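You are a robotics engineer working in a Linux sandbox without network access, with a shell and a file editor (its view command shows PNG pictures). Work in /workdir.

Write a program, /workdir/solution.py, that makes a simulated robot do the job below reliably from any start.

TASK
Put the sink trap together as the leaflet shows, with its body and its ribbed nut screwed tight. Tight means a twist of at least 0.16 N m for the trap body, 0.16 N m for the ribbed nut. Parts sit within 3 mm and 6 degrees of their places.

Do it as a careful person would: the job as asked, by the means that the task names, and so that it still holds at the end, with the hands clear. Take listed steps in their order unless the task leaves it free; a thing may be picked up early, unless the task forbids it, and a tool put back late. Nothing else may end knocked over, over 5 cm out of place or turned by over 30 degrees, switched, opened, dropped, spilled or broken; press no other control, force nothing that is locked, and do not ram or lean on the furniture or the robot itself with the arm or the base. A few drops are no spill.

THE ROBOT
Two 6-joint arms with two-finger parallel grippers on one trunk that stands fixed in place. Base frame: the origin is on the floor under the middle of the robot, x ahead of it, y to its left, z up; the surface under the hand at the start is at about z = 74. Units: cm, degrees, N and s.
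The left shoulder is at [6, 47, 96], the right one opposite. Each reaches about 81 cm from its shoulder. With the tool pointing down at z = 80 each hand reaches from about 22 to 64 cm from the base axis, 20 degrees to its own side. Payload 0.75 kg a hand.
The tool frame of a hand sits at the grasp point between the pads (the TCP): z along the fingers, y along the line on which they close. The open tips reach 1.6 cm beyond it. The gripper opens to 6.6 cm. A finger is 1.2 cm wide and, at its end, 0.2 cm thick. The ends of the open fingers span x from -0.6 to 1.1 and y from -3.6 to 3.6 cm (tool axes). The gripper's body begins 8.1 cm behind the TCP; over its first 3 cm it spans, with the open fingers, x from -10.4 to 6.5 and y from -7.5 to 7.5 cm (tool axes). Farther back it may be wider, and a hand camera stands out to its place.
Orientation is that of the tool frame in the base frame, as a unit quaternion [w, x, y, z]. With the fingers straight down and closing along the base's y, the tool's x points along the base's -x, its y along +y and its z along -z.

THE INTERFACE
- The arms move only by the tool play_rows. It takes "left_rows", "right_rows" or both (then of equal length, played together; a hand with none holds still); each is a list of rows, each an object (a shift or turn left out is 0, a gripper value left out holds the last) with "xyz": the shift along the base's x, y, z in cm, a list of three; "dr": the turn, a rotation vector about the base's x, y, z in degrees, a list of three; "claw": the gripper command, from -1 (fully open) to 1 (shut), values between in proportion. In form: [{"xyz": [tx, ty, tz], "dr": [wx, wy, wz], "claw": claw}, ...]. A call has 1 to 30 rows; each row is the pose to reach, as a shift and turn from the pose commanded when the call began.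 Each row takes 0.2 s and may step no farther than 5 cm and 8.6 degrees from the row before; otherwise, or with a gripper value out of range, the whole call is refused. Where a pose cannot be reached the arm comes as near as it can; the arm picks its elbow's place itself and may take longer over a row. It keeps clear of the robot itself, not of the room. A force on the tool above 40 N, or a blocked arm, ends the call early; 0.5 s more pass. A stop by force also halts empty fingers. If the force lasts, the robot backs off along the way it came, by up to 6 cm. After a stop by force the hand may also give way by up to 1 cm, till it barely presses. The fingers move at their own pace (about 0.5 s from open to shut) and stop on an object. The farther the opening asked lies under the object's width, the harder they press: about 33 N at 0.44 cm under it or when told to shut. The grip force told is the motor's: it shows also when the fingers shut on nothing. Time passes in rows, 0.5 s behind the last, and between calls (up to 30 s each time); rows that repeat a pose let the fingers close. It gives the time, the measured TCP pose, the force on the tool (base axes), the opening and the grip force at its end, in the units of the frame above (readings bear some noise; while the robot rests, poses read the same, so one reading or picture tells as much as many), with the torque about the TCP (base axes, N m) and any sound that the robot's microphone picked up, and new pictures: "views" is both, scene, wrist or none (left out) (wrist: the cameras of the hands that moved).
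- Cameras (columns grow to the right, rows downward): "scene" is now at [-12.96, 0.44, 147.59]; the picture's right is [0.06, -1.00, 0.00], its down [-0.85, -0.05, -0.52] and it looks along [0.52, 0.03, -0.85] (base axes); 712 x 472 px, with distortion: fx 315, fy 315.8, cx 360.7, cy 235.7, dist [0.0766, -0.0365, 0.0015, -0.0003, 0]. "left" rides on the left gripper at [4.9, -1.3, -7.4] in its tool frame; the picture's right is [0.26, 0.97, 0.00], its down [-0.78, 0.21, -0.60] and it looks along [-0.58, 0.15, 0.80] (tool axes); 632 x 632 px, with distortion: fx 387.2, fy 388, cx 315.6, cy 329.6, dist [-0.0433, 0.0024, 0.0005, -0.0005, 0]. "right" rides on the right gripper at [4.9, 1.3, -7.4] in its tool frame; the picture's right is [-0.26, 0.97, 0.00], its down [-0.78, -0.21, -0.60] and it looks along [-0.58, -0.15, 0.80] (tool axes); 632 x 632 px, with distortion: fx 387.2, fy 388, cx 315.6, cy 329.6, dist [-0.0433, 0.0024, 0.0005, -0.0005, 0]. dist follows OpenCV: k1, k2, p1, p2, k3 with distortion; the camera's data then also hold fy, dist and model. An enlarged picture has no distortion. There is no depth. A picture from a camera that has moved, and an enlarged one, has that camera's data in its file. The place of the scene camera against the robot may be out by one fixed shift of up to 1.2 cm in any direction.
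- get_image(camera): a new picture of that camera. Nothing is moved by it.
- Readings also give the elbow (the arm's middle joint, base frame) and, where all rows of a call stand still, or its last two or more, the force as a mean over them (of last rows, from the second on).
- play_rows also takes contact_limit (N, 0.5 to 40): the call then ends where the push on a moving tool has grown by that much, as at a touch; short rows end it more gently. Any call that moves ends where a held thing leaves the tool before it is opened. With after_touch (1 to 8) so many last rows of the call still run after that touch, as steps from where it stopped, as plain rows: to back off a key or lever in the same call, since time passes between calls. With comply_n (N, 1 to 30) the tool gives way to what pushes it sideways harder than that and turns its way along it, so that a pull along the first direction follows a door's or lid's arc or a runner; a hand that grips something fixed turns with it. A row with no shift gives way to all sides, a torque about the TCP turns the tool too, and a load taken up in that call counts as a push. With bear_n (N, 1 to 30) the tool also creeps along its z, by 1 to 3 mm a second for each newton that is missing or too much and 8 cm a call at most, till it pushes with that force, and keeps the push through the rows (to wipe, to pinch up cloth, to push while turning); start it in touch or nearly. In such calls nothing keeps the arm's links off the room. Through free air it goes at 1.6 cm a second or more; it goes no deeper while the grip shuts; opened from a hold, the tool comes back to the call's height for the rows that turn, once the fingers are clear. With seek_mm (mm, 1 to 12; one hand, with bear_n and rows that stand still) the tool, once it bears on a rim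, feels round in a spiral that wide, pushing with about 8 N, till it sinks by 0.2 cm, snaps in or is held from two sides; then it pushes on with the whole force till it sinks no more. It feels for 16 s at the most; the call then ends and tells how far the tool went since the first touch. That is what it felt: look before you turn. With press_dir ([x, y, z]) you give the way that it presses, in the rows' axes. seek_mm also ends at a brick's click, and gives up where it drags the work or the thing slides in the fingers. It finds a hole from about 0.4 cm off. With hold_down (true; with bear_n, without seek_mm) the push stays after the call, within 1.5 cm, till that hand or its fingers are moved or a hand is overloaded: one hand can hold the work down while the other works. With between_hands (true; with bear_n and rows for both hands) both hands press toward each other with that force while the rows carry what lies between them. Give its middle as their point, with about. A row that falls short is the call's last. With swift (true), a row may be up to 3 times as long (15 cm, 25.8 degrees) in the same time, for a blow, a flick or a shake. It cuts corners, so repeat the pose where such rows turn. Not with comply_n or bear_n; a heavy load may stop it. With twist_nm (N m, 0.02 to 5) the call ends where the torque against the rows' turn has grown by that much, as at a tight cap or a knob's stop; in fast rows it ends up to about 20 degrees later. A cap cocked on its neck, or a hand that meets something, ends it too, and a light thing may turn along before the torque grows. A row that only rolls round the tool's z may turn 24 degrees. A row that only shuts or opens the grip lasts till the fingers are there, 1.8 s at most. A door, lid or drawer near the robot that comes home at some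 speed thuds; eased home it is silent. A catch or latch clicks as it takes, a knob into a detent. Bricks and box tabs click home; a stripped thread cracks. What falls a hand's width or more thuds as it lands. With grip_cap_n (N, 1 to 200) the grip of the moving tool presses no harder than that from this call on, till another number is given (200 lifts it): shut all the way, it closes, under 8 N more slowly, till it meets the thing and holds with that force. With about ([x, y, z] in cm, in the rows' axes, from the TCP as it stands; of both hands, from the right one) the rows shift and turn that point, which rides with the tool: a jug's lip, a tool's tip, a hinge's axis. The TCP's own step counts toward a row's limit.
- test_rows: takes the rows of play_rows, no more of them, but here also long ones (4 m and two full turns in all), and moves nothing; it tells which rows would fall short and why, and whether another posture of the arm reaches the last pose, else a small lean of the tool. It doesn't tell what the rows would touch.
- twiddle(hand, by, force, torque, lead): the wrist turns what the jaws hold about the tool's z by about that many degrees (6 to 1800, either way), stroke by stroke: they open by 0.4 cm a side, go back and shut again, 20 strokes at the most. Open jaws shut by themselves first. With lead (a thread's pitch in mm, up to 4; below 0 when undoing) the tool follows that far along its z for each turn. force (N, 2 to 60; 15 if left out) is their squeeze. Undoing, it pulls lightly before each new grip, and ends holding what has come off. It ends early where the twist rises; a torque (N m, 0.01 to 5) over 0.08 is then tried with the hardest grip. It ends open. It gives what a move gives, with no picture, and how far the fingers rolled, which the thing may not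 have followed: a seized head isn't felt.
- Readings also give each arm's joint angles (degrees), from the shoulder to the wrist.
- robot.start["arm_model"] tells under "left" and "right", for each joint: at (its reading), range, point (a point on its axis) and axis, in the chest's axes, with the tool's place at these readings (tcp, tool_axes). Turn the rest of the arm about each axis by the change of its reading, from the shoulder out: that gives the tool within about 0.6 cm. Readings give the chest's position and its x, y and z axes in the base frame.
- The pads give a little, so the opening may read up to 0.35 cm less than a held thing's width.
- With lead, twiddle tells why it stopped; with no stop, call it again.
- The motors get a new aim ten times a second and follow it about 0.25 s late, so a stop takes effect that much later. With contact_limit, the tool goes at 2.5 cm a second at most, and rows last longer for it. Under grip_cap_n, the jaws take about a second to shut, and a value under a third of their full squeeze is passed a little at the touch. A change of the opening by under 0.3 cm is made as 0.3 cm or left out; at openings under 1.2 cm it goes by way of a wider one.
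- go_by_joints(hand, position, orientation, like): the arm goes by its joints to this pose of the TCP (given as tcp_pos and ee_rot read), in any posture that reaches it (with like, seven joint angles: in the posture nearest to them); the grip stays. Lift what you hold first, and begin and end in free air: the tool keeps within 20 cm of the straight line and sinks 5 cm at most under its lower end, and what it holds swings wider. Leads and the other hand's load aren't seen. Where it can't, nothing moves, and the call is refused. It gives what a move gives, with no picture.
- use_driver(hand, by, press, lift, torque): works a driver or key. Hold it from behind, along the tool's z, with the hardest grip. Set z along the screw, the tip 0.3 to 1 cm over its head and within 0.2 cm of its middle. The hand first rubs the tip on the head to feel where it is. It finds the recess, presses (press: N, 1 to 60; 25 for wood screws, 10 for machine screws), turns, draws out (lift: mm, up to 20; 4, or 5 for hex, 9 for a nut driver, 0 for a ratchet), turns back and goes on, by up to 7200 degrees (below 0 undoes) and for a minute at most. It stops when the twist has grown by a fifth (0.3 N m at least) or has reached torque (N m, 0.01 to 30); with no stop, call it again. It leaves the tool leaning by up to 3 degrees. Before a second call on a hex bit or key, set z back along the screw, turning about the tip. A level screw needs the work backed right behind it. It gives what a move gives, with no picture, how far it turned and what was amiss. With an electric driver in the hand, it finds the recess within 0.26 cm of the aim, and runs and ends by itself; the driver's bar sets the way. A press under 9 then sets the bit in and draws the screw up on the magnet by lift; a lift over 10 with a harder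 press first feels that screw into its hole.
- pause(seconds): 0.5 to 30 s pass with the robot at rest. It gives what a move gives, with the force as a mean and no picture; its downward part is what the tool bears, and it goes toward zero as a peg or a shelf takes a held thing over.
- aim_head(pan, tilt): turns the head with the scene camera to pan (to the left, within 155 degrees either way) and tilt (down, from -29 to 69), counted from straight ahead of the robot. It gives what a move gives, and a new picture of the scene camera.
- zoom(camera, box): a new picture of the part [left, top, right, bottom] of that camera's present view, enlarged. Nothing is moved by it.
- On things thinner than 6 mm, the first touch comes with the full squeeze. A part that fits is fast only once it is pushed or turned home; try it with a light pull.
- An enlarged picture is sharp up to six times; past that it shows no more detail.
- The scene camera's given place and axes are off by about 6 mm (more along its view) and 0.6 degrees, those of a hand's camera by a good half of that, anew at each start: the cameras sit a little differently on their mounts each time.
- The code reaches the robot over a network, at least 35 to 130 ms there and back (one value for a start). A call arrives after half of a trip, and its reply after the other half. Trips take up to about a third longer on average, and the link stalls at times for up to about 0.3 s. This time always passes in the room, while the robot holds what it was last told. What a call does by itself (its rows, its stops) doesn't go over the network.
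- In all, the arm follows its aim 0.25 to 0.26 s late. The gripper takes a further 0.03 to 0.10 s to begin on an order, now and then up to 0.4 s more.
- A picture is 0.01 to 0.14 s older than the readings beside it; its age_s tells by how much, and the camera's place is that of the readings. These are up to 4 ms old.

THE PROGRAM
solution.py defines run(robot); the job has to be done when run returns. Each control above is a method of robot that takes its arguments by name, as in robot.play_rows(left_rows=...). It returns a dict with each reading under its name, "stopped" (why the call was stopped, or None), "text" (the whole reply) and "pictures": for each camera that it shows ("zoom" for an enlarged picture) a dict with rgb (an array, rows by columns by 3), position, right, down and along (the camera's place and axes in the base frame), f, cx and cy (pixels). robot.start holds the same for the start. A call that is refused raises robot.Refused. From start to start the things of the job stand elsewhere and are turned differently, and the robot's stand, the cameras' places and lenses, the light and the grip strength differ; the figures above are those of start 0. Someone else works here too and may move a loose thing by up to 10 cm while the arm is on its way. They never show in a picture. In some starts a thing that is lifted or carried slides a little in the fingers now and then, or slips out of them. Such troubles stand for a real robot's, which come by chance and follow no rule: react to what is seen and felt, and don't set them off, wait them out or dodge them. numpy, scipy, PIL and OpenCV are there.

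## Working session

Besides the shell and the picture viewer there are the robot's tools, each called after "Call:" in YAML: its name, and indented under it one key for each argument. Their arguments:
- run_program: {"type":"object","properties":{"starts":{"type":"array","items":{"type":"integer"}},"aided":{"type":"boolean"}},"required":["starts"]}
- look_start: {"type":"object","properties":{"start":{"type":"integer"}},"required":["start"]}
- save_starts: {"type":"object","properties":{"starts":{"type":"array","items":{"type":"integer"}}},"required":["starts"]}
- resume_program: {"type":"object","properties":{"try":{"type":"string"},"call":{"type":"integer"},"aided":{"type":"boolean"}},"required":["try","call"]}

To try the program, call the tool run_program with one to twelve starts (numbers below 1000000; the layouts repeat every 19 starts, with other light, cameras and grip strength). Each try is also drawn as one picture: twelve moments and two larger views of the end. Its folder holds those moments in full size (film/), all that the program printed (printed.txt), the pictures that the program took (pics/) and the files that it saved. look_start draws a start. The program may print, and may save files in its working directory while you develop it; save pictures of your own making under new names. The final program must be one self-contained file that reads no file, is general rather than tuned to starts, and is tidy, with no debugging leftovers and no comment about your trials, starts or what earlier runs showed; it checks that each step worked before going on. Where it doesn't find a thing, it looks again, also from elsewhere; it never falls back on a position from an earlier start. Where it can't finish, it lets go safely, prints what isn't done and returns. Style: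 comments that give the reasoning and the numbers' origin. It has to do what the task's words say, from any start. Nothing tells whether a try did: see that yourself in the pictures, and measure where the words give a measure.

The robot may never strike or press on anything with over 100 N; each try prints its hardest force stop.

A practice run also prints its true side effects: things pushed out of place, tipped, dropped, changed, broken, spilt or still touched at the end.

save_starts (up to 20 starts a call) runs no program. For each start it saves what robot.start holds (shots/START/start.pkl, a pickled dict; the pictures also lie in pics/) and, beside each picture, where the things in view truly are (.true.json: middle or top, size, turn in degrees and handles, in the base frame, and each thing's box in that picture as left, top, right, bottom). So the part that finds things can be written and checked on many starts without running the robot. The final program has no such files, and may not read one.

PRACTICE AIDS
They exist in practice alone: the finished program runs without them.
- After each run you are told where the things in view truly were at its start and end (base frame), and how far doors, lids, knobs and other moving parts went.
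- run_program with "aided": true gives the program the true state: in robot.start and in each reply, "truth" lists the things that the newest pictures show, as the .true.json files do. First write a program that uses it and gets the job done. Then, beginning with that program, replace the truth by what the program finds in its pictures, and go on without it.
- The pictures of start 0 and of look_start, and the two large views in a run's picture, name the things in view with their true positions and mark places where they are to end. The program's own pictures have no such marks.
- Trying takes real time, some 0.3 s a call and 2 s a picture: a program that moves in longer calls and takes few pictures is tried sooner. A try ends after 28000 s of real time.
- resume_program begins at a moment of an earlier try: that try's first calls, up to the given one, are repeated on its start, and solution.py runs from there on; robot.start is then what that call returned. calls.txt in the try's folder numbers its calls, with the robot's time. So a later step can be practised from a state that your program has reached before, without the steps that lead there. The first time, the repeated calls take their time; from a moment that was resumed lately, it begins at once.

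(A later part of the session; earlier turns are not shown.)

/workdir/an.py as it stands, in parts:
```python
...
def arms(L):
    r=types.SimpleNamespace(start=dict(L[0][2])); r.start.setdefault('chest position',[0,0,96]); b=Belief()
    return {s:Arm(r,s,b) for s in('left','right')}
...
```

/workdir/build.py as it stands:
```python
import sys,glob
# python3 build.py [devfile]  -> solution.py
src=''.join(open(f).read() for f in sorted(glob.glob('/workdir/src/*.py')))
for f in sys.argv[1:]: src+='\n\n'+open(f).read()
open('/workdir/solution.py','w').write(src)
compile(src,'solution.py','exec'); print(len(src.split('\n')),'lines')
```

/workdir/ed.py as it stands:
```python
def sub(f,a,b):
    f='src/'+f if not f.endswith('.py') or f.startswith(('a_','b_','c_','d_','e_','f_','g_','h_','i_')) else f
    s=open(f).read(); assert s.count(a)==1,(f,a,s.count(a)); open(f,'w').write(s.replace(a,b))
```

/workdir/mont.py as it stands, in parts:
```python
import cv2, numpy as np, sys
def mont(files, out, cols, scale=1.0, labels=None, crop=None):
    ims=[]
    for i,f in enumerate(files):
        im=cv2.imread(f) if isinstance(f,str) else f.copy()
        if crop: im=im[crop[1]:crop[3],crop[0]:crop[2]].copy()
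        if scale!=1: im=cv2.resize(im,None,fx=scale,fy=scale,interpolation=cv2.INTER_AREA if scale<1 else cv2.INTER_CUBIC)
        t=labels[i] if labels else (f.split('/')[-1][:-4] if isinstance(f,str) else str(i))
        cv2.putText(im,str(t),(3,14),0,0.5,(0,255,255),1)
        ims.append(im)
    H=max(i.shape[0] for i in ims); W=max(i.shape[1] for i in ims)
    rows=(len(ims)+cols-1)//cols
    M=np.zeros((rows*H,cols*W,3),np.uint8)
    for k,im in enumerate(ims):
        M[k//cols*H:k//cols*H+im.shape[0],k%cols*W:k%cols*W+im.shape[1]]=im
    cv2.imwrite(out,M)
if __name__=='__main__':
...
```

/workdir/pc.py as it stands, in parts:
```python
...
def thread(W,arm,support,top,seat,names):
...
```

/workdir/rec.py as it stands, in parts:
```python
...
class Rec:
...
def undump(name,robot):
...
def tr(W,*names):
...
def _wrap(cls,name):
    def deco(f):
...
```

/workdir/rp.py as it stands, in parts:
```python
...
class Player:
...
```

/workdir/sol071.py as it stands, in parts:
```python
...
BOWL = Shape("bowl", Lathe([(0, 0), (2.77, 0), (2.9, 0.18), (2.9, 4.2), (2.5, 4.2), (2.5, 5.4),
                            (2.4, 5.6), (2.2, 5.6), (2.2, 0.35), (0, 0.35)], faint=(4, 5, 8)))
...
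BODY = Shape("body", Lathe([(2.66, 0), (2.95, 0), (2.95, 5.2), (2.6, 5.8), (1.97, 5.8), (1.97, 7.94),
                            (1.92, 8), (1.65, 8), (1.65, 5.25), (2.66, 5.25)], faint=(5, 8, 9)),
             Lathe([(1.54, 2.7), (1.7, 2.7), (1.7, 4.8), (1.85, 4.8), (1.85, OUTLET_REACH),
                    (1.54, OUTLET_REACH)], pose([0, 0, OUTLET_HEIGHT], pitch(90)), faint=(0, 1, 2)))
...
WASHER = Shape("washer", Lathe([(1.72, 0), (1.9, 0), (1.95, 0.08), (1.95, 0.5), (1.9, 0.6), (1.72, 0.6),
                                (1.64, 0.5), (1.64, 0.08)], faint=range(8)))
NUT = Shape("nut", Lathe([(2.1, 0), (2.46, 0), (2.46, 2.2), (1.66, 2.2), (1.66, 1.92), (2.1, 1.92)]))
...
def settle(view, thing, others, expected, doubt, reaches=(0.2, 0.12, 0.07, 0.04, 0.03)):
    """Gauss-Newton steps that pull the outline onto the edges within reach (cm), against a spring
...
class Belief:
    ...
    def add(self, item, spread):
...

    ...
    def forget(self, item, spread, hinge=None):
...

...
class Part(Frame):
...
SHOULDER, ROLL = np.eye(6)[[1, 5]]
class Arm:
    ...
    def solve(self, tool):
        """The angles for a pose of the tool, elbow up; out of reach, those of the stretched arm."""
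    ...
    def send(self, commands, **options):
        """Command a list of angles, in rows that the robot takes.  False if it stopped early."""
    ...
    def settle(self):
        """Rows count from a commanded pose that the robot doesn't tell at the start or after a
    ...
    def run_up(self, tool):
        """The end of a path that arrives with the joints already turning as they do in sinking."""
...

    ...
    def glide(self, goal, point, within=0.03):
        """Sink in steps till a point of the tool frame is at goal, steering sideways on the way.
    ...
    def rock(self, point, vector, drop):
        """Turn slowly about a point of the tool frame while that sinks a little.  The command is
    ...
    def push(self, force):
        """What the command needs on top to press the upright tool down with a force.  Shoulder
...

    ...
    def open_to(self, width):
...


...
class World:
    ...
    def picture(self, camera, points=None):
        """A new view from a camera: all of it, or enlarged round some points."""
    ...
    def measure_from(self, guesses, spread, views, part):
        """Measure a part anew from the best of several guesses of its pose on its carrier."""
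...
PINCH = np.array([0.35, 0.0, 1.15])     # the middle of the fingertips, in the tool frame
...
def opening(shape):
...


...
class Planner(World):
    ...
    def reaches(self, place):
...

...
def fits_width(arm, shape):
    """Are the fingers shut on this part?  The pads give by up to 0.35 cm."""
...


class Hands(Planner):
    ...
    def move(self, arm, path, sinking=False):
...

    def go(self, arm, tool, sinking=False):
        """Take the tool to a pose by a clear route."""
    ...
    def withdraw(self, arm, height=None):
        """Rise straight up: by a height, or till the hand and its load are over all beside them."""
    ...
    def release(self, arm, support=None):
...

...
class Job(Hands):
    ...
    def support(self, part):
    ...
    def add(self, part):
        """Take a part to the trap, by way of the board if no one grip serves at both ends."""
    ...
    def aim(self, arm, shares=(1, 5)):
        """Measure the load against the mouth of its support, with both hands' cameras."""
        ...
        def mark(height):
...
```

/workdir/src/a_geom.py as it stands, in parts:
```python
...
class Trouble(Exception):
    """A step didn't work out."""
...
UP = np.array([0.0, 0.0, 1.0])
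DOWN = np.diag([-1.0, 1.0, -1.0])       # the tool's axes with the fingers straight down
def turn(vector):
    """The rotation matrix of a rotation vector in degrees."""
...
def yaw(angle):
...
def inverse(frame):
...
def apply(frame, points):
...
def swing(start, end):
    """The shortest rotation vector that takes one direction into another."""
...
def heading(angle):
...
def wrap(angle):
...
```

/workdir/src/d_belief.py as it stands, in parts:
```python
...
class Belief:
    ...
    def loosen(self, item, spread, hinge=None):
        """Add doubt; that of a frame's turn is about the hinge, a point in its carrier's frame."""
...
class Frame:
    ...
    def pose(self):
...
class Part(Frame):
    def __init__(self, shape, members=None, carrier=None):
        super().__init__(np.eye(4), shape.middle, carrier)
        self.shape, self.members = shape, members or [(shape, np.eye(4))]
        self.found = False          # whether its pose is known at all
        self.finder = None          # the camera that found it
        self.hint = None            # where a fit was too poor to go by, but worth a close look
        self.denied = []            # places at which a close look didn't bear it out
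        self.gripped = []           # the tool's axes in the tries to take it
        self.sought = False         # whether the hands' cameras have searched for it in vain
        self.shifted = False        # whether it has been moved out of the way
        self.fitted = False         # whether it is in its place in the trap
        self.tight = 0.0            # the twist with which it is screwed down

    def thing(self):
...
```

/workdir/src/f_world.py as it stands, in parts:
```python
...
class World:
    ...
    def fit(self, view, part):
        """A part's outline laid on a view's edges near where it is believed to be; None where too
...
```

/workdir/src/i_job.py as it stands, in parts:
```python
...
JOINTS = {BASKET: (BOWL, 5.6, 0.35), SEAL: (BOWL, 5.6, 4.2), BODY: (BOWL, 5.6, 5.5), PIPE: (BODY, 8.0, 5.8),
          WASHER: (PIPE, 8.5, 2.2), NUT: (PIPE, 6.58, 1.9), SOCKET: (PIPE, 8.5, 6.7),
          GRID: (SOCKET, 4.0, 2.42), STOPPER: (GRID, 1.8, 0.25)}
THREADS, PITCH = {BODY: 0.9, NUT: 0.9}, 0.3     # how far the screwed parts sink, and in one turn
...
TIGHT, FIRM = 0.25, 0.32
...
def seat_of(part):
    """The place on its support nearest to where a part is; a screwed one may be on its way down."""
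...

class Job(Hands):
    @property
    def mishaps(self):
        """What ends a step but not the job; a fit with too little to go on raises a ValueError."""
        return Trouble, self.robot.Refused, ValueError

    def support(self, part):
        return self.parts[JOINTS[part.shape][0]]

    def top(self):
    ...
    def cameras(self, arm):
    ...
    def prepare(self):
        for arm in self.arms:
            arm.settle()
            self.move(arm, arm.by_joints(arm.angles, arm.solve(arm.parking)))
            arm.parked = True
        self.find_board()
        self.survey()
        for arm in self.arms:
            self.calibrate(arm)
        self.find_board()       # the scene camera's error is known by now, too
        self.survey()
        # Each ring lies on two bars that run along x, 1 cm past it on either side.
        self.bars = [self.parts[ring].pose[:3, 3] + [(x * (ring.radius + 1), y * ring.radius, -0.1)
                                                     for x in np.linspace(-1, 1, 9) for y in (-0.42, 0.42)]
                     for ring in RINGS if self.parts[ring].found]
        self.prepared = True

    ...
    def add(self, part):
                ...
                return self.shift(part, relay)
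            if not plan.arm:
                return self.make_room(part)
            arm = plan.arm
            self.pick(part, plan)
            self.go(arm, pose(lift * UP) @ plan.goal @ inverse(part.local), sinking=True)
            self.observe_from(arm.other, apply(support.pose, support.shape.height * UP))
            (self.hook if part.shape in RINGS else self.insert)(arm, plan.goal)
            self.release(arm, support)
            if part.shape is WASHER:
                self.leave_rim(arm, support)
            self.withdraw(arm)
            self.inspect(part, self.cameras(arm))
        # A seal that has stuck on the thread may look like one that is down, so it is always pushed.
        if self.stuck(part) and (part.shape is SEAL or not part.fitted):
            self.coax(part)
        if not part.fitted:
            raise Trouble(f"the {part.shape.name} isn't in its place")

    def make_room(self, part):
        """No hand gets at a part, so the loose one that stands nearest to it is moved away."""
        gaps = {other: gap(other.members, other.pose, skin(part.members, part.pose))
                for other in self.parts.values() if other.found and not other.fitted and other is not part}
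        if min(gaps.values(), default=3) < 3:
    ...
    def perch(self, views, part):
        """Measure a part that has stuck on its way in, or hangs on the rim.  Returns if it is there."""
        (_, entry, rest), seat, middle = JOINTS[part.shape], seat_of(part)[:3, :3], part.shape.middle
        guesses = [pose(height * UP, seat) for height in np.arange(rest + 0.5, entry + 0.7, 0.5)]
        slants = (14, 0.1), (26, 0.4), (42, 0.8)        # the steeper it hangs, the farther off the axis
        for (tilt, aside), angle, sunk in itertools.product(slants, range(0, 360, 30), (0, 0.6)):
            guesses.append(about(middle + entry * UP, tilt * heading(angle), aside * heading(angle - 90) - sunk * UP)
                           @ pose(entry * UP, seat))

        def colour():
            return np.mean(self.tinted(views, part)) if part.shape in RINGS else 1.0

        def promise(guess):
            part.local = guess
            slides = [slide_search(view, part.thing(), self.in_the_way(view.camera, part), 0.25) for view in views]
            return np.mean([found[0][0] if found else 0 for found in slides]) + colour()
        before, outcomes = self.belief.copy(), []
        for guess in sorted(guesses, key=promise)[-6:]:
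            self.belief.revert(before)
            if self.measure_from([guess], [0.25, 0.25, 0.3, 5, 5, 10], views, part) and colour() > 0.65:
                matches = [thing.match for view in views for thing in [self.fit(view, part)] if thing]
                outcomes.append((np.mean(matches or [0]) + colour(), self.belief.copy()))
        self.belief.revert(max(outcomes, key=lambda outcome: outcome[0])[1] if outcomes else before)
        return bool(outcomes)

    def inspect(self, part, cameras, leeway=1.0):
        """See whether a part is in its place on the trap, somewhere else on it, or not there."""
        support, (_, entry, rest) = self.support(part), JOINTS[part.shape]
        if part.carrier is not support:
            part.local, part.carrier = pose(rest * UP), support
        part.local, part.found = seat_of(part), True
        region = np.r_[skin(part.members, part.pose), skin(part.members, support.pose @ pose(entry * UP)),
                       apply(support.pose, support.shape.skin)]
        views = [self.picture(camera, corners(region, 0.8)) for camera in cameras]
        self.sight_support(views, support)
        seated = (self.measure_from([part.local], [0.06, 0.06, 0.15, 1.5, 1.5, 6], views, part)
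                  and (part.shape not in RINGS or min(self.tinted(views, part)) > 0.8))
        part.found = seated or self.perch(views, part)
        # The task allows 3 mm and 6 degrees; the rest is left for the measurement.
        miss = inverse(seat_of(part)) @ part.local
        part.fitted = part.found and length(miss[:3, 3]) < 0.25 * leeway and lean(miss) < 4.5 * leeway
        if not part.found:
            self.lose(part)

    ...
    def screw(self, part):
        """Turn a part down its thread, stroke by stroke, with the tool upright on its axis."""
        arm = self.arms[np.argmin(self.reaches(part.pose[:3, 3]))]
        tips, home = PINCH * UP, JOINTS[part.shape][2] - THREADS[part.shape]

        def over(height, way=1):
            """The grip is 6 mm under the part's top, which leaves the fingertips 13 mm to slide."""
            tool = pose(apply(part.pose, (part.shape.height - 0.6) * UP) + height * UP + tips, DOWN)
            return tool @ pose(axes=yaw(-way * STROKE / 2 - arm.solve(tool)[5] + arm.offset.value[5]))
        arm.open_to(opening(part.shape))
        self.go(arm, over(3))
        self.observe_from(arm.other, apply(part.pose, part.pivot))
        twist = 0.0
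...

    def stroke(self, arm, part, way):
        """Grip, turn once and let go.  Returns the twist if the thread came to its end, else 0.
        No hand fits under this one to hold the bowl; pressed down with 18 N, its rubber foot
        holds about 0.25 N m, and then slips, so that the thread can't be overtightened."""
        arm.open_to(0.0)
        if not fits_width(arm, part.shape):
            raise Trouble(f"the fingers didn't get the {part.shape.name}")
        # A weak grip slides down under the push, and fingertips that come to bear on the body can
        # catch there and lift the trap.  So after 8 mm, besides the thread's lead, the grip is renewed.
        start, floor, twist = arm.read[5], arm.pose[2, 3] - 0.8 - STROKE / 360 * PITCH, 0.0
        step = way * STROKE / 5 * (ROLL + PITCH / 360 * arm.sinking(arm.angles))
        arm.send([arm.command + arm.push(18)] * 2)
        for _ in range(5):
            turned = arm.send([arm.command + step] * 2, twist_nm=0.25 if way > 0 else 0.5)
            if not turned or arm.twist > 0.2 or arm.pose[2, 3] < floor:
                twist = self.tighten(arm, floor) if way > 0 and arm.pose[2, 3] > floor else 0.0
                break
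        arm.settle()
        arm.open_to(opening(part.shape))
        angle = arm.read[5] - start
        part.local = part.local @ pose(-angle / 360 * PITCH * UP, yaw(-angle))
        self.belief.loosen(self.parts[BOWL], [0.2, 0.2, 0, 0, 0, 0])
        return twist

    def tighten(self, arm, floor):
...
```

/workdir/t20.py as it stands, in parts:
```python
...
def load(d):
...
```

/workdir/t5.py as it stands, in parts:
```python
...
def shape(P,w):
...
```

```bash
cd /workdir && cat > e1.py <<'E'
from ed import sub
sub('d_belief.py','''        self.tight = 0.0            # the twist with which it is screwed down
''','''        self.wound = 0.0            # how far down its thread it has been turned
        self.tight = 0.0            # the twist with which it is screwed down
''')
sub('i_job.py','''            self.release(arm, support)
            if part.shape is WASHER:
''','''            self.release(arm, support)
            part.wound = 0.0
            if part.shape is WASHER:
''')
sub('i_job.py','''class Job(Hands):
''','''def along_thread(part):
    """The places that a screwed part may have on its support, one for each turn."""
    rest, axes = JOINTS[part.shape][2], seat_of(part)[:3, :3]
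    downs = np.arange(0, THREADS[part.shape] + 0.1, PITCH) if part.shape in THREADS else ()
    return [pose((rest - down) * UP, axes) for down in downs]


class Job(Hands):
''')
sub('i_job.py','''        guesses = [pose(height * UP, seat) for height in np.arange(rest + 0.5, entry + 0.7, 0.5)]
''','''        guesses = along_thread(part) + [pose(height * UP, seat) for height in np.arange(rest + 0.5, entry + 0.7, 0.5)]
''')
sub('i_job.py','''        seated = (self.measure_from([part.local], [0.06,''','''        seated = (self.measure_from([part.local, *along_thread(part)], [0.06,''')
sub('i_job.py','''        miss = inverse(seat_of(part)) @ part.local
        part.fitted =''','''        miss = inverse(seat_of(part)) @ part.local
        if part.shape in THREADS and part.local[2, 3] < rest - 0.15:
            leeway *= 1.5       # it is over the thread, and the screwing will right it
        part.fitted =''')
sub('i_job.py','''        tips, home = PINCH * UP, JOINTS[part.shape][2] - THREADS[part.shape]
''','''        tips, rest = PINCH * UP, JOINTS[part.shape][2]
''')
sub('i_job.py','''            self.inspect(part, self.cameras(arm))
            if not part.fitted:
                raise Trouble(f"the {part.shape.name} isn't on its thread")
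            if twist > TIGHT and part.local[2, 3] < home + 0.2:
                break
            way = -1 if twist > TIGHT else 1        # one that binds before it is down is cocked
            self.go(arm, over(2, way), sinking=True)
            arm.glide(apply(over(0, way), tips), tips)
            twist = self.stroke(arm, part, way)
            self.withdraw(arm, 2.6)
''','''            self.inspect(part, self.cameras(arm), 1.4)
            if not part.fitted:
                raise Trouble(f"the {part.shape.name} isn't on its thread")
            # Its height is seen to 1 mm.  If it has sunk farther than it was turned, the thread
            # doesn't hold it, however firm it feels; turns that didn't sink it don't count.
            sunk = rest - part.local[2, 3]
            part.wound = min(part.wound, sunk + 0.2)
            loose = sunk > part.wound + 0.3
            binds = twist > TIGHT and not loose
            if binds and sunk > THREADS[part.shape] - 0.2:
                break
            way = -1 if binds else 1        # one that binds before it is down is cocked
            self.go(arm, over(2, way), sinking=True)
            arm.glide(apply(over(0, way), tips), tips)
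            arm.open_to(0.0)
            if not fits_width(arm, part.shape):
                raise Trouble(f"the fingers didn't get the {part.shape.name}")
            twist = self.draw_up(arm, part) if loose else self.stroke(arm, part, way)
            arm.settle()
            arm.open_to(opening(part.shape))
            self.belief.loosen(self.parts[BOWL], [0.2, 0.2, 0, 0, 0, 0])
            self.withdraw(arm, 2.6)
''')
sub('i_job.py','''    def stroke(self, arm, part, way):
        """Grip, turn once and let go.  Returns the twist if the thread came to its end, else 0.
''','''    def draw_up(self, arm, part):
        """A part that came down askew can slide past the start of its thread.  It is pressed flat
        onto its seal, drawn up to 4 mm over that start so that the thread takes it, and let down
        by touch.  Returns the twist, which is none."""
        arm.send([arm.command + arm.push(18)] * 2)
        arm.settle()
        low = apply(arm.pose, PINCH)
        self.withdraw(arm, THREADS[part.shape] + 0.4)
        arm.glide(low, PINCH, within=0.1)
        return 0.0

    def stroke(self, arm, part, way):
        """Turn the gripped part once.  Returns the twist if the thread came to its end, else 0.
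''')
sub('i_job.py','''        arm.open_to(0.0)
        if not fits_width(arm, part.shape):
            raise Trouble(f"the fingers didn't get the {part.shape.name}")
        # A weak grip slides''','''        # A weak grip slides''')
sub('i_job.py','''        arm.settle()
        arm.open_to(opening(part.shape))
        angle = arm.read[5] - start
        part.local = part.local @ pose(-angle / 360 * PITCH * UP, yaw(-angle))
        self.belief.loosen(self.parts[BOWL], [0.2, 0.2, 0, 0, 0, 0])
        return twist
''','''        angle = arm.read[5] - start
        part.local = part.local @ pose(-angle / 360 * PITCH * UP, yaw(-angle))
        part.wound += max(angle, 0) / 360 * PITCH
        return twist
''')
E
python3 e1.py && diff src_bak_071/i_job.py src/i_job.py | head -5; grep -ln "insp_" t*.py | tr '\n' ' '; cat t44.py | head -50
```

```text
27a28,34
> def along_thread(part):
>     """The places that a screwed part may have on its support, one for each turn."""
>     rest, axes = JOINTS[part.shape][2], seat_of(part)[:3, :3]
>     downs = np.arange(0, THREADS[part.shape] + 0.1, PITCH) if part.shape in THREADS else ()
t29.py t38.py from t20 import *
from multiprocessing import Pool
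def one(d):
    try: W,T=load(d); views=W.tiles()
    except BaseException as e: return d+' skip'
    out=[]
    for s in (BOWL,NUT,SOCKET,GRID):
        part=W.parts[s]; true=part.thing().middle; part.found=False
        [v.blank([skin(o.members,o.pose) for o in W.parts.values() if o.found]) for v in views]
        f=list(W.candidates(views,part,2.0)); part.found=True
        up=max([m for m,_,t,_ in f if lean(t.pose)<30 and length(t.middle-true)<2]+[0]); inv=max([m for m,_,t,_ in f if lean(t.pose)>150]+[0])
        out.append('%s %.0f/%.0f'%(s.name,100*up,100*inv))
    return d[-9:]+' '+' '.join(out)
with Pool(2) as p:
    for l in p.imap(one,sorted(glob.glob('runs/055*')+glob.glob('runs/050*'))): print(l,flush=True)
```

```bash
cd /workdir && cat t38.py | head -30; nproc
cat > t47.py <<'E'
import pickle,glob,os,re,sys,tempfile
from rp import Player,End
exec(''.join(open(f).read() for f in sorted(glob.glob('/workdir/src/*.py')))+open('rec.py').read())
def LOG(*a): pass
dump=lambda *a:None
from multiprocessing import Pool
def one(d):
    d=os.path.abspath(d); out=[]; os.chdir(tempfile.mkdtemp())
    old={int(m[1]):(float(m[2]),float(m[3])) for m in re.finditer(r'inspect (\d+) (?:body|nut) \w+ \w+ \[.* ([\d.]+) *\] lean ([\d.]+)',open(d+'/out.txt').read())}
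    for f in sorted(glob.glob(d+'/insp_*_body.pkl')+glob.glob(d+'/insp_*_nut.pkl')):
        try:
            p=Player(d); r=Rec(p); W,part,cams,k=undump(f,r); p.k=k; n=int(os.path.basename(f)[5:9]); r.n=n
            if len(sys.argv)>2: part.local[2,3]=JOINTS[part.shape][2]      # as if it had slid down unnoticed
            W.inspect(part,cams); o=old.get(r.n,(0,0))
            out.append('%s%.2f(%+.2f)%s'%(part.shape.name[0],part.local[2,3],part.local[2,3]-o[0],'' if part.fitted else 'X'))
        except BaseException as e: out.append('err:'+type(e).__name__)
    return d[-12:]+' '+' '.join(out)
with Pool(2) as p:
    for l in p.imap(one,sorted(glob.glob('/workdir/runs/'+sys.argv[1]))): print(l,flush=True)
E
time python3 t47.py '05[04]_*' 
```

```text
from t20 import *
for d in sorted(glob.glob('runs/05[05]*')+glob.glob('runs/049*')):
    try: log=pickle.load(open(d+'/log.pkl','rb'))
    except Exception: continue
    for f in sorted(glob.glob(d+'/insp_*washer.pkl')+glob.glob(d+'/insp_*seal.pkl')):
        class R: pass
        try: W,part,cams,n=undump(f,R())
        except Exception as e: print(f,e); continue
        # the last calls: zoom, zoom, open, withdraw
        if [x[0] for x in log[n-4:n]]!=['zoom','zoom','play_rows','play_rows']: continue
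        side='left' if 'left_rows' in log[n-2][1] else 'right'; arm=W.arms[side=='right']
        pre=[c for nm,k,c in log[:n-4] if side+'_tcp_pos' in c][-1]; arm.note(pre)
        sup=W.support(part); entry=JOINTS[part.shape][1]
        tips=apply(inverse(sup.pose)@arm.pose,skin(fingers_at(arm.width),np.eye(4))); low=tips[tips[:,2]<tips[:,2].min()+.25]
        r=np.hypot(low[:,0],low[:,1])
        zs=[c[side+'_tcp_pos'][2] for nm,k,c in log[n-9:n] if side+'_tcp_pos' in c]
        if part.shape is WASHER: print(d[5:].ljust(13),part.shape.name,'tips %.2f'%(tips[:,2].min()-entry),'r %.2f..%.2f'%(r.min(),r.max()),'ring',part.local[:3,3],'lean %.1f'%lean(part.local),'w',arm.width,'read z',np.array(zs)-zs[0],'pipe lean %.1f'%lean(sup.pose))
2
/050_start12 b5.53(-0.00) b5.50(-0.02) b5.25(-0.01) b5.02(+0.01) b4.78(-0.00) b4.60(+0.01) n1.93(-0.01) n1.94(+0.00) n1.78(-0.00) n1.49(-0.00) n1.26(-0.00) n1.07(+0.01)
/050_start26 b5.55(-0.01) b5.49(-0.01) b5.23(-0.01) b5.00(+0.00) b4.77(+0.02) b4.58(+0.02) n1.88(-0.02) n1.93(-0.05) n1.70(-0.01) n1.45(-0.01) n1.21(-0.00) n1.07(-0.00)
/050_start30 b5.54(-0.01) b5.48(-0.00) b5.31(+0.01) b5.03(+0.00) b4.77(+0.00) b4.59(+0.00) n1.91(-0.02) n1.94(-0.00) n1.70(+0.00) n1.47(-0.00) n1.24(+0.00) n1.08(-0.00)
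/050_start50 b5.56(-0.00) b5.49(-0.01) b5.32(-0.00) b5.05(-0.00) b4.78(+0.00) b4.59(-0.00) n1.93(-0.02) n1.90(-0.01) n1.69(-0.00) n1.44(+0.00) n1.21(-0.00) n1.06(-0.00)
/050_start64 b5.55(-0.01) b5.45(-0.02) b5.28(+0.00) b5.05(+0.02) b4.80(+0.02) b4.60(-0.00) n1.85(-0.02) n1.97(-0.00) n1.70(-0.00) n1.47(-0.01) n1.22(-0.00) n1.08(-0.00)
/050_start68 b5.52(-0.01) b5.48(-0.02) b5.24(-0.01) b5.02(+0.01) b4.76(+0.01) b4.57(-0.00) n1.88(-0.05) n1.91(-0.02) n1.72(+0.00) n1.47(-0.00) n1.21(-0.00) n1.05(+0.00)
/050_start78 b5.52(+0.00) b5.45(-0.03) b5.23(+0.01) b4.96(-0.01) b4.71(-0.01) b4.56(+0.00) n1.96(-0.01) n1.94(+0.00) n1.72(-0.00) n1.47(-0.00) n1.20(+0.02) n1.05(+0.00)
/050_start80 b5.53(-0.01) b5.39(-0.05) b5.21(+0.01) b4.99(+0.02) b4.75(+0.01) b4.56(+0.01) n1.93(+0.00) n1.94(-0.02) n1.69(-0.01) n1.47(+0.00) n1.20(+0.00) n1.06(+0.00)
/050_start83 b5.55(+0.00) b5.50(-0.00) b5.24(+0.00) b4.97(-0.01) b4.71(-0.00) b4.53(-0.00) n1.88(-0.04) n1.92(-0.02) n1.69(+0.00) n1.47(-0.00) n1.21(+0.00) n1.06(+0.00)
/050_start85 b5.51(+0.00) b5.37(-0.00) b5.10(-0.09) b4.96(+0.00) b4.73(-0.01) b4.57(-0.00) n1.90(-0.04) n1.89(+0.00) n1.62(+0.00) n1.37(+0.00) n1.13(+0.00) n1.00(-0.00)
/050_start87 b5.58(-0.01) b5.50(-0.00) b5.32(+0.01) b5.04(+0.00) b4.77(-0.00) b4.60(+0.00) n1.94(-0.00) n1.96(+0.00) n1.69(+0.01) n1.48(+0.01) n1.24(+0.01) n1.05(-0.00)
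/050_start91 b5.53(+0.00) b5.46(-0.02) b5.25(-0.01) b5.03(+0.02) b4.75(-0.01) b4.56(+0.00) n1.96(-0.01) n1.97(-0.00) n1.66(-0.00) n1.44(-0.01) n1.20(+0.01) n1.03(+0.00)
054_start200 b5.49(-0.01) b5.48(-0.00) b5.23(+0.00) b5.00(+0.00) b4.75(-0.00) b4.57(-0.00) n1.94(-0.00) n1.87(-0.01) n1.64(-0.00) n1.44(+0.01) n1.14(+0.00) n1.04(+0.01)
054_start201 
054_start202 b5.55(+0.00) b5.48(-0.00) b5.25(+0.00) b4.99(-0.01) b4.76(+0.00) b4.56(-0.00) n1.90(-0.01) n1.88(+0.00) n1.65(-0.01) n1.47(+0.01) n1.25(+0.03) n1.00(-0.00)
054_start203 
054_start204 b5.54(-0.01) b5.46(-0.02) b5.25(+0.01) b4.99(+0.00) b4.75(+0.01) b4.57(+0.00) n1.90(-0.01) n1.93(-0.02) n1.71(-0.00) n1.45(-0.01) n1.21(-0.01) n1.07(-0.00)
054_start205 b5.55(-0.00) b5.03(-0.45) b5.22(-0.00) b4.96(-0.00) b4.74(+0.01) b4.55(+0.00)
054_start206 b5.48(-0.01) b5.45(-0.02) b5.21(-0.01) b5.01(+0.01) b4.77(+0.00) b4.56(+0.00)
054_start207 b5.53(-0.01) b5.18(-0.18) b5.10(-0.04) b4.89(-0.04) b4.79(+0.06) b4.61(+0.06) n1.90(-0.00) n1.91(-0.00) n1.58(-0.05) n1.35(-0.00) n1.11(-0.00) n1.01(+0.00)
054_start208 
054_start209 
054_start210 b5.49(-0.02) b5.45(-0.02) b5.24(+0.01) b4.99(+0.01) b4.74(+0.01) b4.55(+0.00)
054_start211 
real	3m41.219s
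user	7m14.344s
sys	0m2.918s
```

```bash
cd /workdir && cat > t48.py <<'E'
import pickle,glob,os,re,sys,tempfile
from rp import Player,End
from mont import mont
exec(''.join(open(f).read() for f in sorted(glob.glob('/workdir/src/*.py')))+open('rec.py').read())
def LOG(*a): print(*a)
dump=lambda *a:None
DRAW=True
fs=[]
for d,i in (('054_start205',1),('054_start207',1),('050_start85',2)):
    d='/workdir/runs/'+d; tmp=tempfile.mkdtemp(); os.chdir(tmp)
    f=sorted(glob.glob(d+'/insp_*_body.pkl'))[i]
    p=Player(d); r=Rec(p); W,part,cams,k=undump(f,r); p.k=k; r.n=int(os.path.basename(f)[5:9])
    mf=W.measure_from
    def spy(guesses,spread,views,part):
        W.belief.forget(part,spread)
        for g in guesses:
            part.local=g; th=[W.fit(v,part) for v in views]
            print('   guess %.2f'%g[2,3],[('%.2f/%.0f z%.2f'%(t.match,t.seen,(inverse(part.carrier.pose)@t.pose)[2,3])) if t else None for t in th],'%.1f'%sum((t.match-.3)*t.seen for t in th if t))
        return mf(guesses,spread,views,part)
    W.measure_from=spy
    W.inspect(part,cams); fs+=sorted(glob.glob(tmp+'/*.jpg'))
mont(fs,'/workdir/v/m.png',4,0.75)
E
python3 t48.py; grep -n "    def fit(" -A16 src/f_world.py; grep -n "^def locate" -A40 src/c_vision.py
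```

```text
     m 234 right bowl + 0.79/17 [-0.05 -0.    0.  ] rot 0.7 lean 0.7 [30.86 -4.7  74.75]
     m 234 left bowl + 0.70/25 [0.02 0.02 0.01] rot 0.3 lean 0.4 [30.87 -4.67 74.76]
   guess 5.50 ['0.57/81 z5.16', '0.61/67 z5.54'] 43.0
   guess 5.50 ['0.57/81 z5.16', '0.61/67 z5.54'] 43.0
   guess 5.20 ['0.57/81 z5.15', '0.61/67 z5.54'] 43.0
   guess 4.90 ['0.57/81 z5.15', '0.61/67 z5.54'] 43.0
   guess 4.60 ['0.57/81 z5.15', '0.26/66 z4.98'] 19.2
     m 234 right body + 0.57/81 [0.04 0.06 0.13] rot 0.9 lean 0.9 [30.85 -4.64 79.79]
     m 234 left body - 0.29/69 [0. 0. 0.] rot 0.0 lean 0.9 [30.85 -4.64 79.79]
  inspect 234 body True True [-0.01  0.    5.03] lean 0.6 body[31.5, -3.0] t0 z80.3 bowl[31.2, -4.4] t0 z74.8
     m 227 left bowl + 0.79/18 [-0.03  0.08  0.01] rot 0.7 lean 0.6 [25.49  3.76 74.78]
     m 227 right bowl - 0.13/20 [0. 0. 0.] rot 0.0 lean 0.6 [25.49  3.76 74.78]
   guess 5.50 ['0.55/79 z5.31', '0.66/77 z5.64'] 47.2
   guess 5.50 ['0.55/79 z5.31', '0.66/77 z5.64'] 47.2
   guess 5.20 ['0.55/79 z5.30', '0.66/77 z5.64'] 47.3
   guess 4.90 ['0.55/79 z5.30', '0.66/77 z5.64'] 47.3
   guess 4.60 ['0.49/76 z5.20', '0.66/77 z5.64'] 41.8
     m 227 left body + 0.55/79 [-0.   -0.09  0.21] rot 0.7 lean 0.2 [25.5   3.76 79.89]
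     m 227 right body + 0.67/75 [ 0.01 -0.01  0.08] rot 0.1 lean 0.0 [25.51  3.75 79.97]
  inspect 227 body True True [0.02 0.05 5.18] lean 0.3 body[25.0, 2.5] t0 z80.3 bowl[25.7, 3.7] t0 z74.8
     m 241 left bowl + 0.74/17 [-0.01 -0.02 -0.  ] rot 0.4 lean 0.5 [30.7   1.43 74.86]
     m 241 right bowl - 0.32/23 [0. 0. 0.] rot 0.0 lean 0.5 [30.7   1.43 74.86]
   guess 5.17 ['0.62/77 z5.21', '0.71/79 z5.18'] 57.3
   guess 5.50 ['0.62/77 z5.19', '0.71/79 z5.18'] 57.7
   guess 5.20 ['0.62/77 z5.19', '0.71/79 z5.18'] 57.7
   guess 4.90 ['0.63/77 z5.18', '0.71/79 z5.18'] 57.8
   guess 4.60 ['0.63/77 z5.18', '0.71/79 z5.18'] 57.9
     m 241 left body + 0.63/77 [-0.07  0.04  0.45] rot 0.6 lean 0.5 [30.66  1.44 79.91]
     m 241 right body + 0.71/79 [-0.   -0.04  0.06] rot 0.5 lean 0.3 [30.65  1.38 79.97]
  inspect 241 body True True [-0.05  0.02  5.1 ] lean 0.2 body[29.2, 1.4] t0 z80.1 bowl[30.7, 1.4] t0 z74.8
101:    def fit(self, view, part):
102-        """A part's outline laid on a view's edges near where it is believed to be; None where too
103-        little of it would show to tell."""
104-        view.pose, thing = view.camera.pose, part.thing()
105-        others = self.in_the_way(view.camera, part)
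106-        if thing.outline(view, others)[3].sum() < 6:
107-            return None
108-        _, doubt, floor = self.doubt(view.camera, part)
109-        locate(view, thing, others, 2.5 * doubt + 9 * floor)
110-        return thing
111-
112-    def measure(self, view, part, match=0.4):
113-        """Learn from a part's fit.  Returns whether it is there, or None if the view can't tell.
114-        A true fit has 50 to 90 % of its outline on edges, the bare board gives under 20 %."""
115-        thing = self.fit(view, part)
116-        return thing and bool(thing.match > match and thing.seen > 5 and self.learn(view, part, thing))
117-
268:def locate(view, thing, others, doubt):
269-    """Find a thing near its pose: slide a few likely outlines over the view, settle the best."""
270-    expected, middle = thing.pose, thing.middle
271-    sight = unit(middle - view.place)
272-    across = np.eye(3) - np.outer(sight, sight)
273-    reach = 2 * np.sqrt(np.linalg.eigvalsh(across @ doubt[:3, :3] @ across)[-1])
274-    others = [other for other in others if other.may_hide(view.place, thing)]
275-    points, pixels, normals, _ = thing.outline(view, others)
276-    if len(points) < 8:
277-        return
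278-    # The ways in which the doubt changes the outline's form by more than 0.6 mm are tried out.
279-    rows = outline_slope(view, middle, points, pixels, normals)
280-    rows = (rows - normals @ np.linalg.lstsq(normals, rows, rcond=None)[0]) / view.scale(middle)
281-    root = np.linalg.cholesky(doubt)
282-    sizes, ways = np.linalg.eigh(root.T @ rows.T @ rows @ root / len(rows))
283-    found = []
284-    for motion in [np.zeros(6)] + [share * root @ way for size, way in zip(sizes, ways.T)
285-                                   if size > 0.06 ** 2 for share in (-0.8, 0.8)]:
286-        thing.pose = about(middle, motion[3:], motion[:3]) @ expected
287-        found += [(merit, move @ thing.pose) for merit, move in slide_search(view, thing, others, reach)]
288-    found.sort(key=lambda entry: -entry[0])
289-    best = (0.0, 0.0, expected, None)
290-    for start in [start for merit, start in found[:4] if merit > 0.7 * found[0][0]] + [expected]:
291-        thing.pose = start
292-        settle(view, thing, others, expected, doubt)
293-        if thing.match > best[0]:
294-            best = (thing.match, thing.seen, thing.pose, thing.evidence)
295-    thing.match, thing.seen, thing.pose, thing.evidence = best
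```

View /workdir/v/m.png

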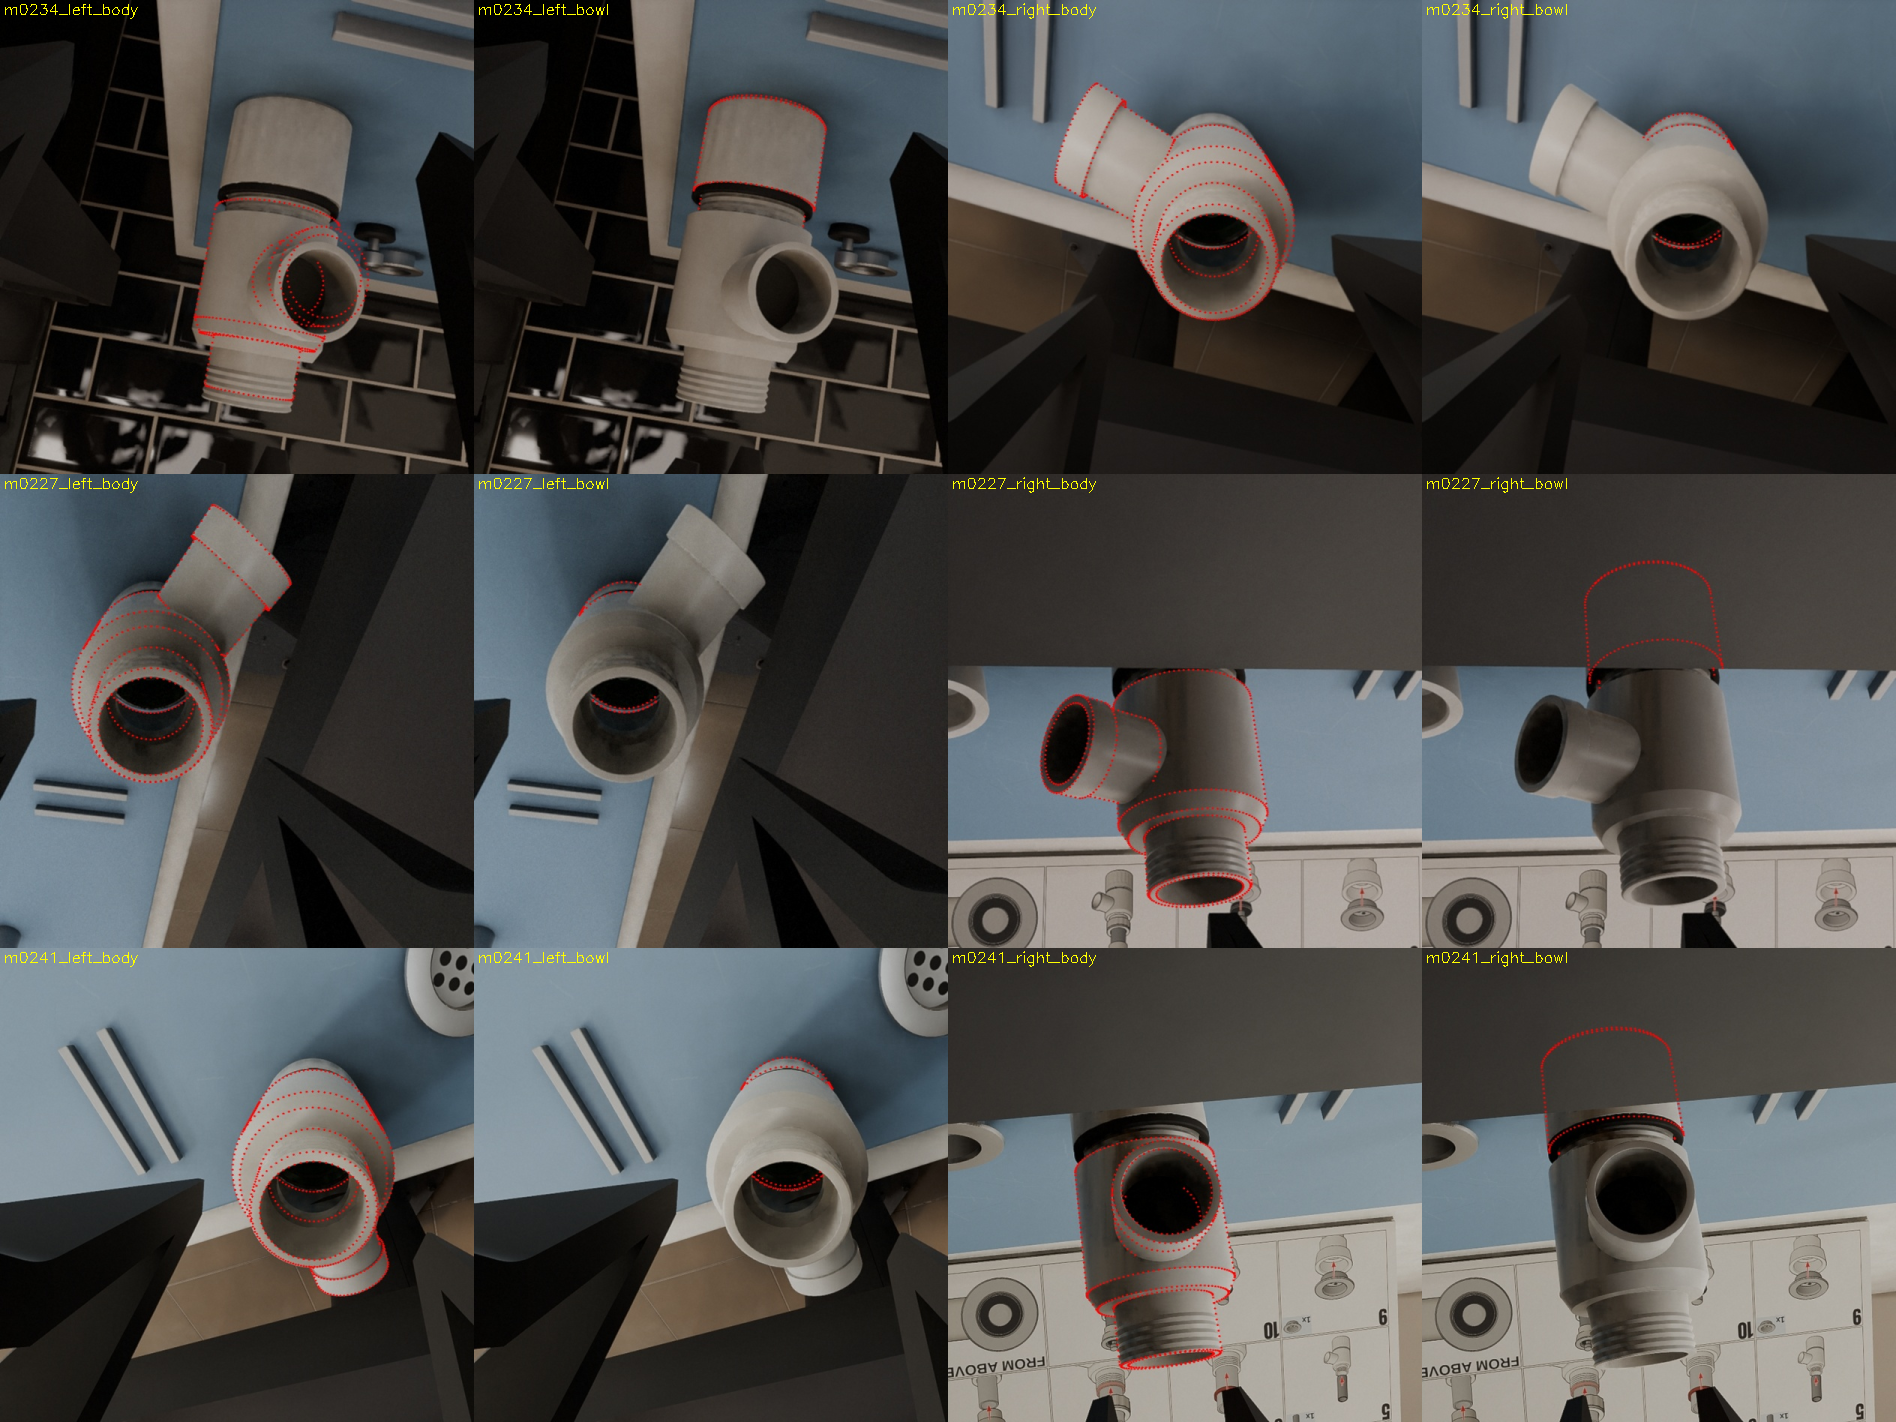

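```bash
cd /workdir && cat > e2.py <<'E'
from ed import sub
sub('i_job.py','''def along_thread(part):
    """The places that a screwed part may have on its support, one for each turn."""
    rest, axes = JOINTS[part.shape][2], seat_of(part)[:3, :3]
    downs = np.arange(0, THREADS[part.shape] + 0.1, PITCH) if part.shape in THREADS else ()
    return [pose((rest - down) * UP, axes) for down in downs]


''','')
sub('i_job.py','''        guesses = along_thread(part) + [pose(height * UP, seat) for height in np.arange(rest + 0.5, entry + 0.7, 0.5)]
''','''        lowest = rest - THREADS[part.shape] if part.shape in THREADS else rest + 0.5
        guesses = [pose(height * UP, seat) for height in np.arange(lowest, entry + 0.7, 0.5)]
''')
sub('i_job.py','''[part.local, *along_thread(part)]''','''[part.local]''')
sub('i_job.py','''part.wound + 0.3
''','''part.wound + 0.35
''')
E
python3 e2.py; time python3 t47.py '054_*' slid
```

```text
054_start200 b5.50(+0.00) b5.48(-0.00) b5.24(+0.01) b5.02(+0.02) b4.79(+0.04) b4.59(+0.02) n1.94(-0.00) n1.88(+0.00) n1.69(+0.05) n1.44(+0.01) n1.20(+0.06) n1.05(+0.02)
054_start201 
054_start202 b5.55(+0.00) b5.48(-0.00) b5.25(+0.00) b5.01(+0.01) b4.78(+0.02) b4.56(-0.00) n1.91(+0.00) n1.88(+0.00) n1.68(+0.02) n1.47(+0.01) n1.25(+0.03) n1.07(+0.07)
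054_start203 
054_start204 b5.55(+0.00) b5.48(-0.00) b5.25(+0.01) b5.00(+0.01) b4.77(+0.03) b4.60(+0.03) n1.91(+0.00) n1.95(-0.00) n1.71(-0.00) n1.47(+0.01) n1.25(+0.03) n1.09(+0.02)
054_start205 b5.55(-0.00) b5.48(+0.00) b5.23(+0.01) b4.97(+0.01) b4.75(+0.02) b4.56(+0.01)
054_start206 b5.49(+0.00) b5.47(+0.00) b5.22(+0.00) b5.02(+0.02) b4.79(+0.02) b4.58(+0.02)
054_start207 b5.54(+0.00) b5.36(-0.00) b5.21(+0.07) b5.01(+0.08) b4.82(+0.09) b4.64(+0.09) n1.90(-0.00) n1.91(-0.00) n1.70(+0.07) n1.44(+0.09) n1.26(+0.15) n1.06(+0.05)
054_start208 
054_start209 
054_start210 b5.51(-0.00) b5.47(+0.00) b5.24(+0.01) b4.99(+0.01) b4.75(+0.02) b4.57(+0.02)
054_start211 
real	0m26.726s
user	0m51.830s
sys	0m0.963s
```

```bash
cd /workdir && cat > x10.py <<'E'
# dev only: body and nut are first set down askew; after the nut, a lift test and an unscrewing test
TILTS=[7,7]
_restore=restore
def restore(robot):
    W=_restore(robot)
    for p in (W.parts.values() if W else ()):
        for k,v in vars(Part(p.shape)).items(): vars(p).setdefault(k,v)
    return W
_done=set()
@_wrap(Job,'insert')
def _(old,self,arm,goal):
    part,support,(_,entry,rest)=arm.load,self.support(arm.load),JOINTS[arm.load.shape]
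    if part.shape not in THREADS or part.shape in _done: return old(self,arm,goal)
    _done.add(part.shape)
    rng=np.random.default_rng(int(abs(support.pose[0,3])*1000)+(part.shape is NUT))
    tilt=TILTS[part.shape is NUT] if TILTS else rng.uniform(5,11); a=rng.uniform(0,360)
    self.aim(arm); mark=lambda h: apply(support.pose,h*UP)
    axes=turn(swing(goal[:3,2],support.pose[:3,2]))@goal[:3,:3]
    if part.shape is NUT:   # over the pipe first
        self.move(arm,arm.run_up(pose(mark(entry+1.3),axes)@inverse(part.local)),sinking=True)
        arm.glide(mark(entry+.25),part.local[:3,3]); self.aim(arm); arm.glide(mark(rest+1.0),part.local[:3,3])
        arm.rock(apply(part.local,1.6*UP),tilt*heading(a),0.1)
    else:
        self.move(arm,arm.run_up(pose(mark(entry+1.3),turn(tilt*heading(a))@axes)@inverse(part.local)),sinking=True)
        arm.glide(mark(entry+.5),part.local[:3,3]); self.aim(arm)
    arm.glide(mark(rest-.5),part.local[:3,3] if part.shape is BODY else apply(part.local,0*UP))
    self.picture(arm.other.camera); LOG('  INJECT',part.shape.name,'%.1f %.0f'%(tilt,a),tr(self,part.shape.name,support.shape.name))
@_wrap(Job,'draw_up')
def _(old,self,arm,part):
    k=len(self.robot.log); t=old(self,arm,part)
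    LOG('  DRAW',self.robot.n,*['%.2f/%.0f'%(c[arm.side+'_tcp_pos'][2],c[arm.side+'_force'][2]) for _,_,c in self.robot.log[k:]]); return t
class Enough(BaseException): pass
@_wrap(Job,'screw')
def _(old,self,part):
    old(self,part)
    if part.shape is not NUT: return
    arm=self.arms[np.argmin(self.reaches(part.pose[:3,3]))]; tips=PINCH*UP; T=self.robot.truth
    def over(h):
        tool=pose(apply(part.pose,(part.shape.height-.6)*UP)+h*UP+tips,DOWN)
        return tool@pose(axes=yaw(60-arm.solve(tool)[5]+arm.offset.value[5]))
    def st():
        self.picture(arm.other.camera); self.picture(self.scene)
        z=[T[n]['foot_top_z'][0] for n in('bowl','body','nut')]; y=[T[n]['yaw'] for n in('bowl','body','nut')]
        return 'z %.1f %.1f %.1f yaw %.0f %.0f %.0f'%(z[0],z[1]-z[0],z[2]-z[1],y[0],wrap(y[1]-y[0]),wrap(y[2]-y[1]))
    self.go(arm,over(2),sinking=True); arm.glide(apply(over(0),tips),tips); arm.open_to(0.0)
    a=st(); low=apply(arm.pose,PINCH); self.withdraw(arm,1.8); b=st(); arm.glide(low,PINCH,within=.1); arm.settle()
    print('lift test:',a,'->',b)
    arm.send([arm.command+arm.push(24)]*2); tw=[]
    for _ in range(14):
        arm.send([arm.command-3*ROLL]); tw.append(-arm.twist)
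    print('undoing twists',np.array(tw),st())
    arm.settle(); arm.open_to(opening(NUT)); self.withdraw(arm)
    raise Enough
_run=run
def run(robot):
    try: _run(robot)
    except Enough: pass
    for l in open('out.txt'):
        if any(w in l for w in ('INJECT','DRAW','TROUBLE','!!')) or ('inspect' in l and (' body True' in l or ' nut True' in l or ' body False' in l or ' nut False' in l)): print(l.rstrip()[:150])
E
python3 build.py rec.py x10.py
```

```text
2440 lines
```

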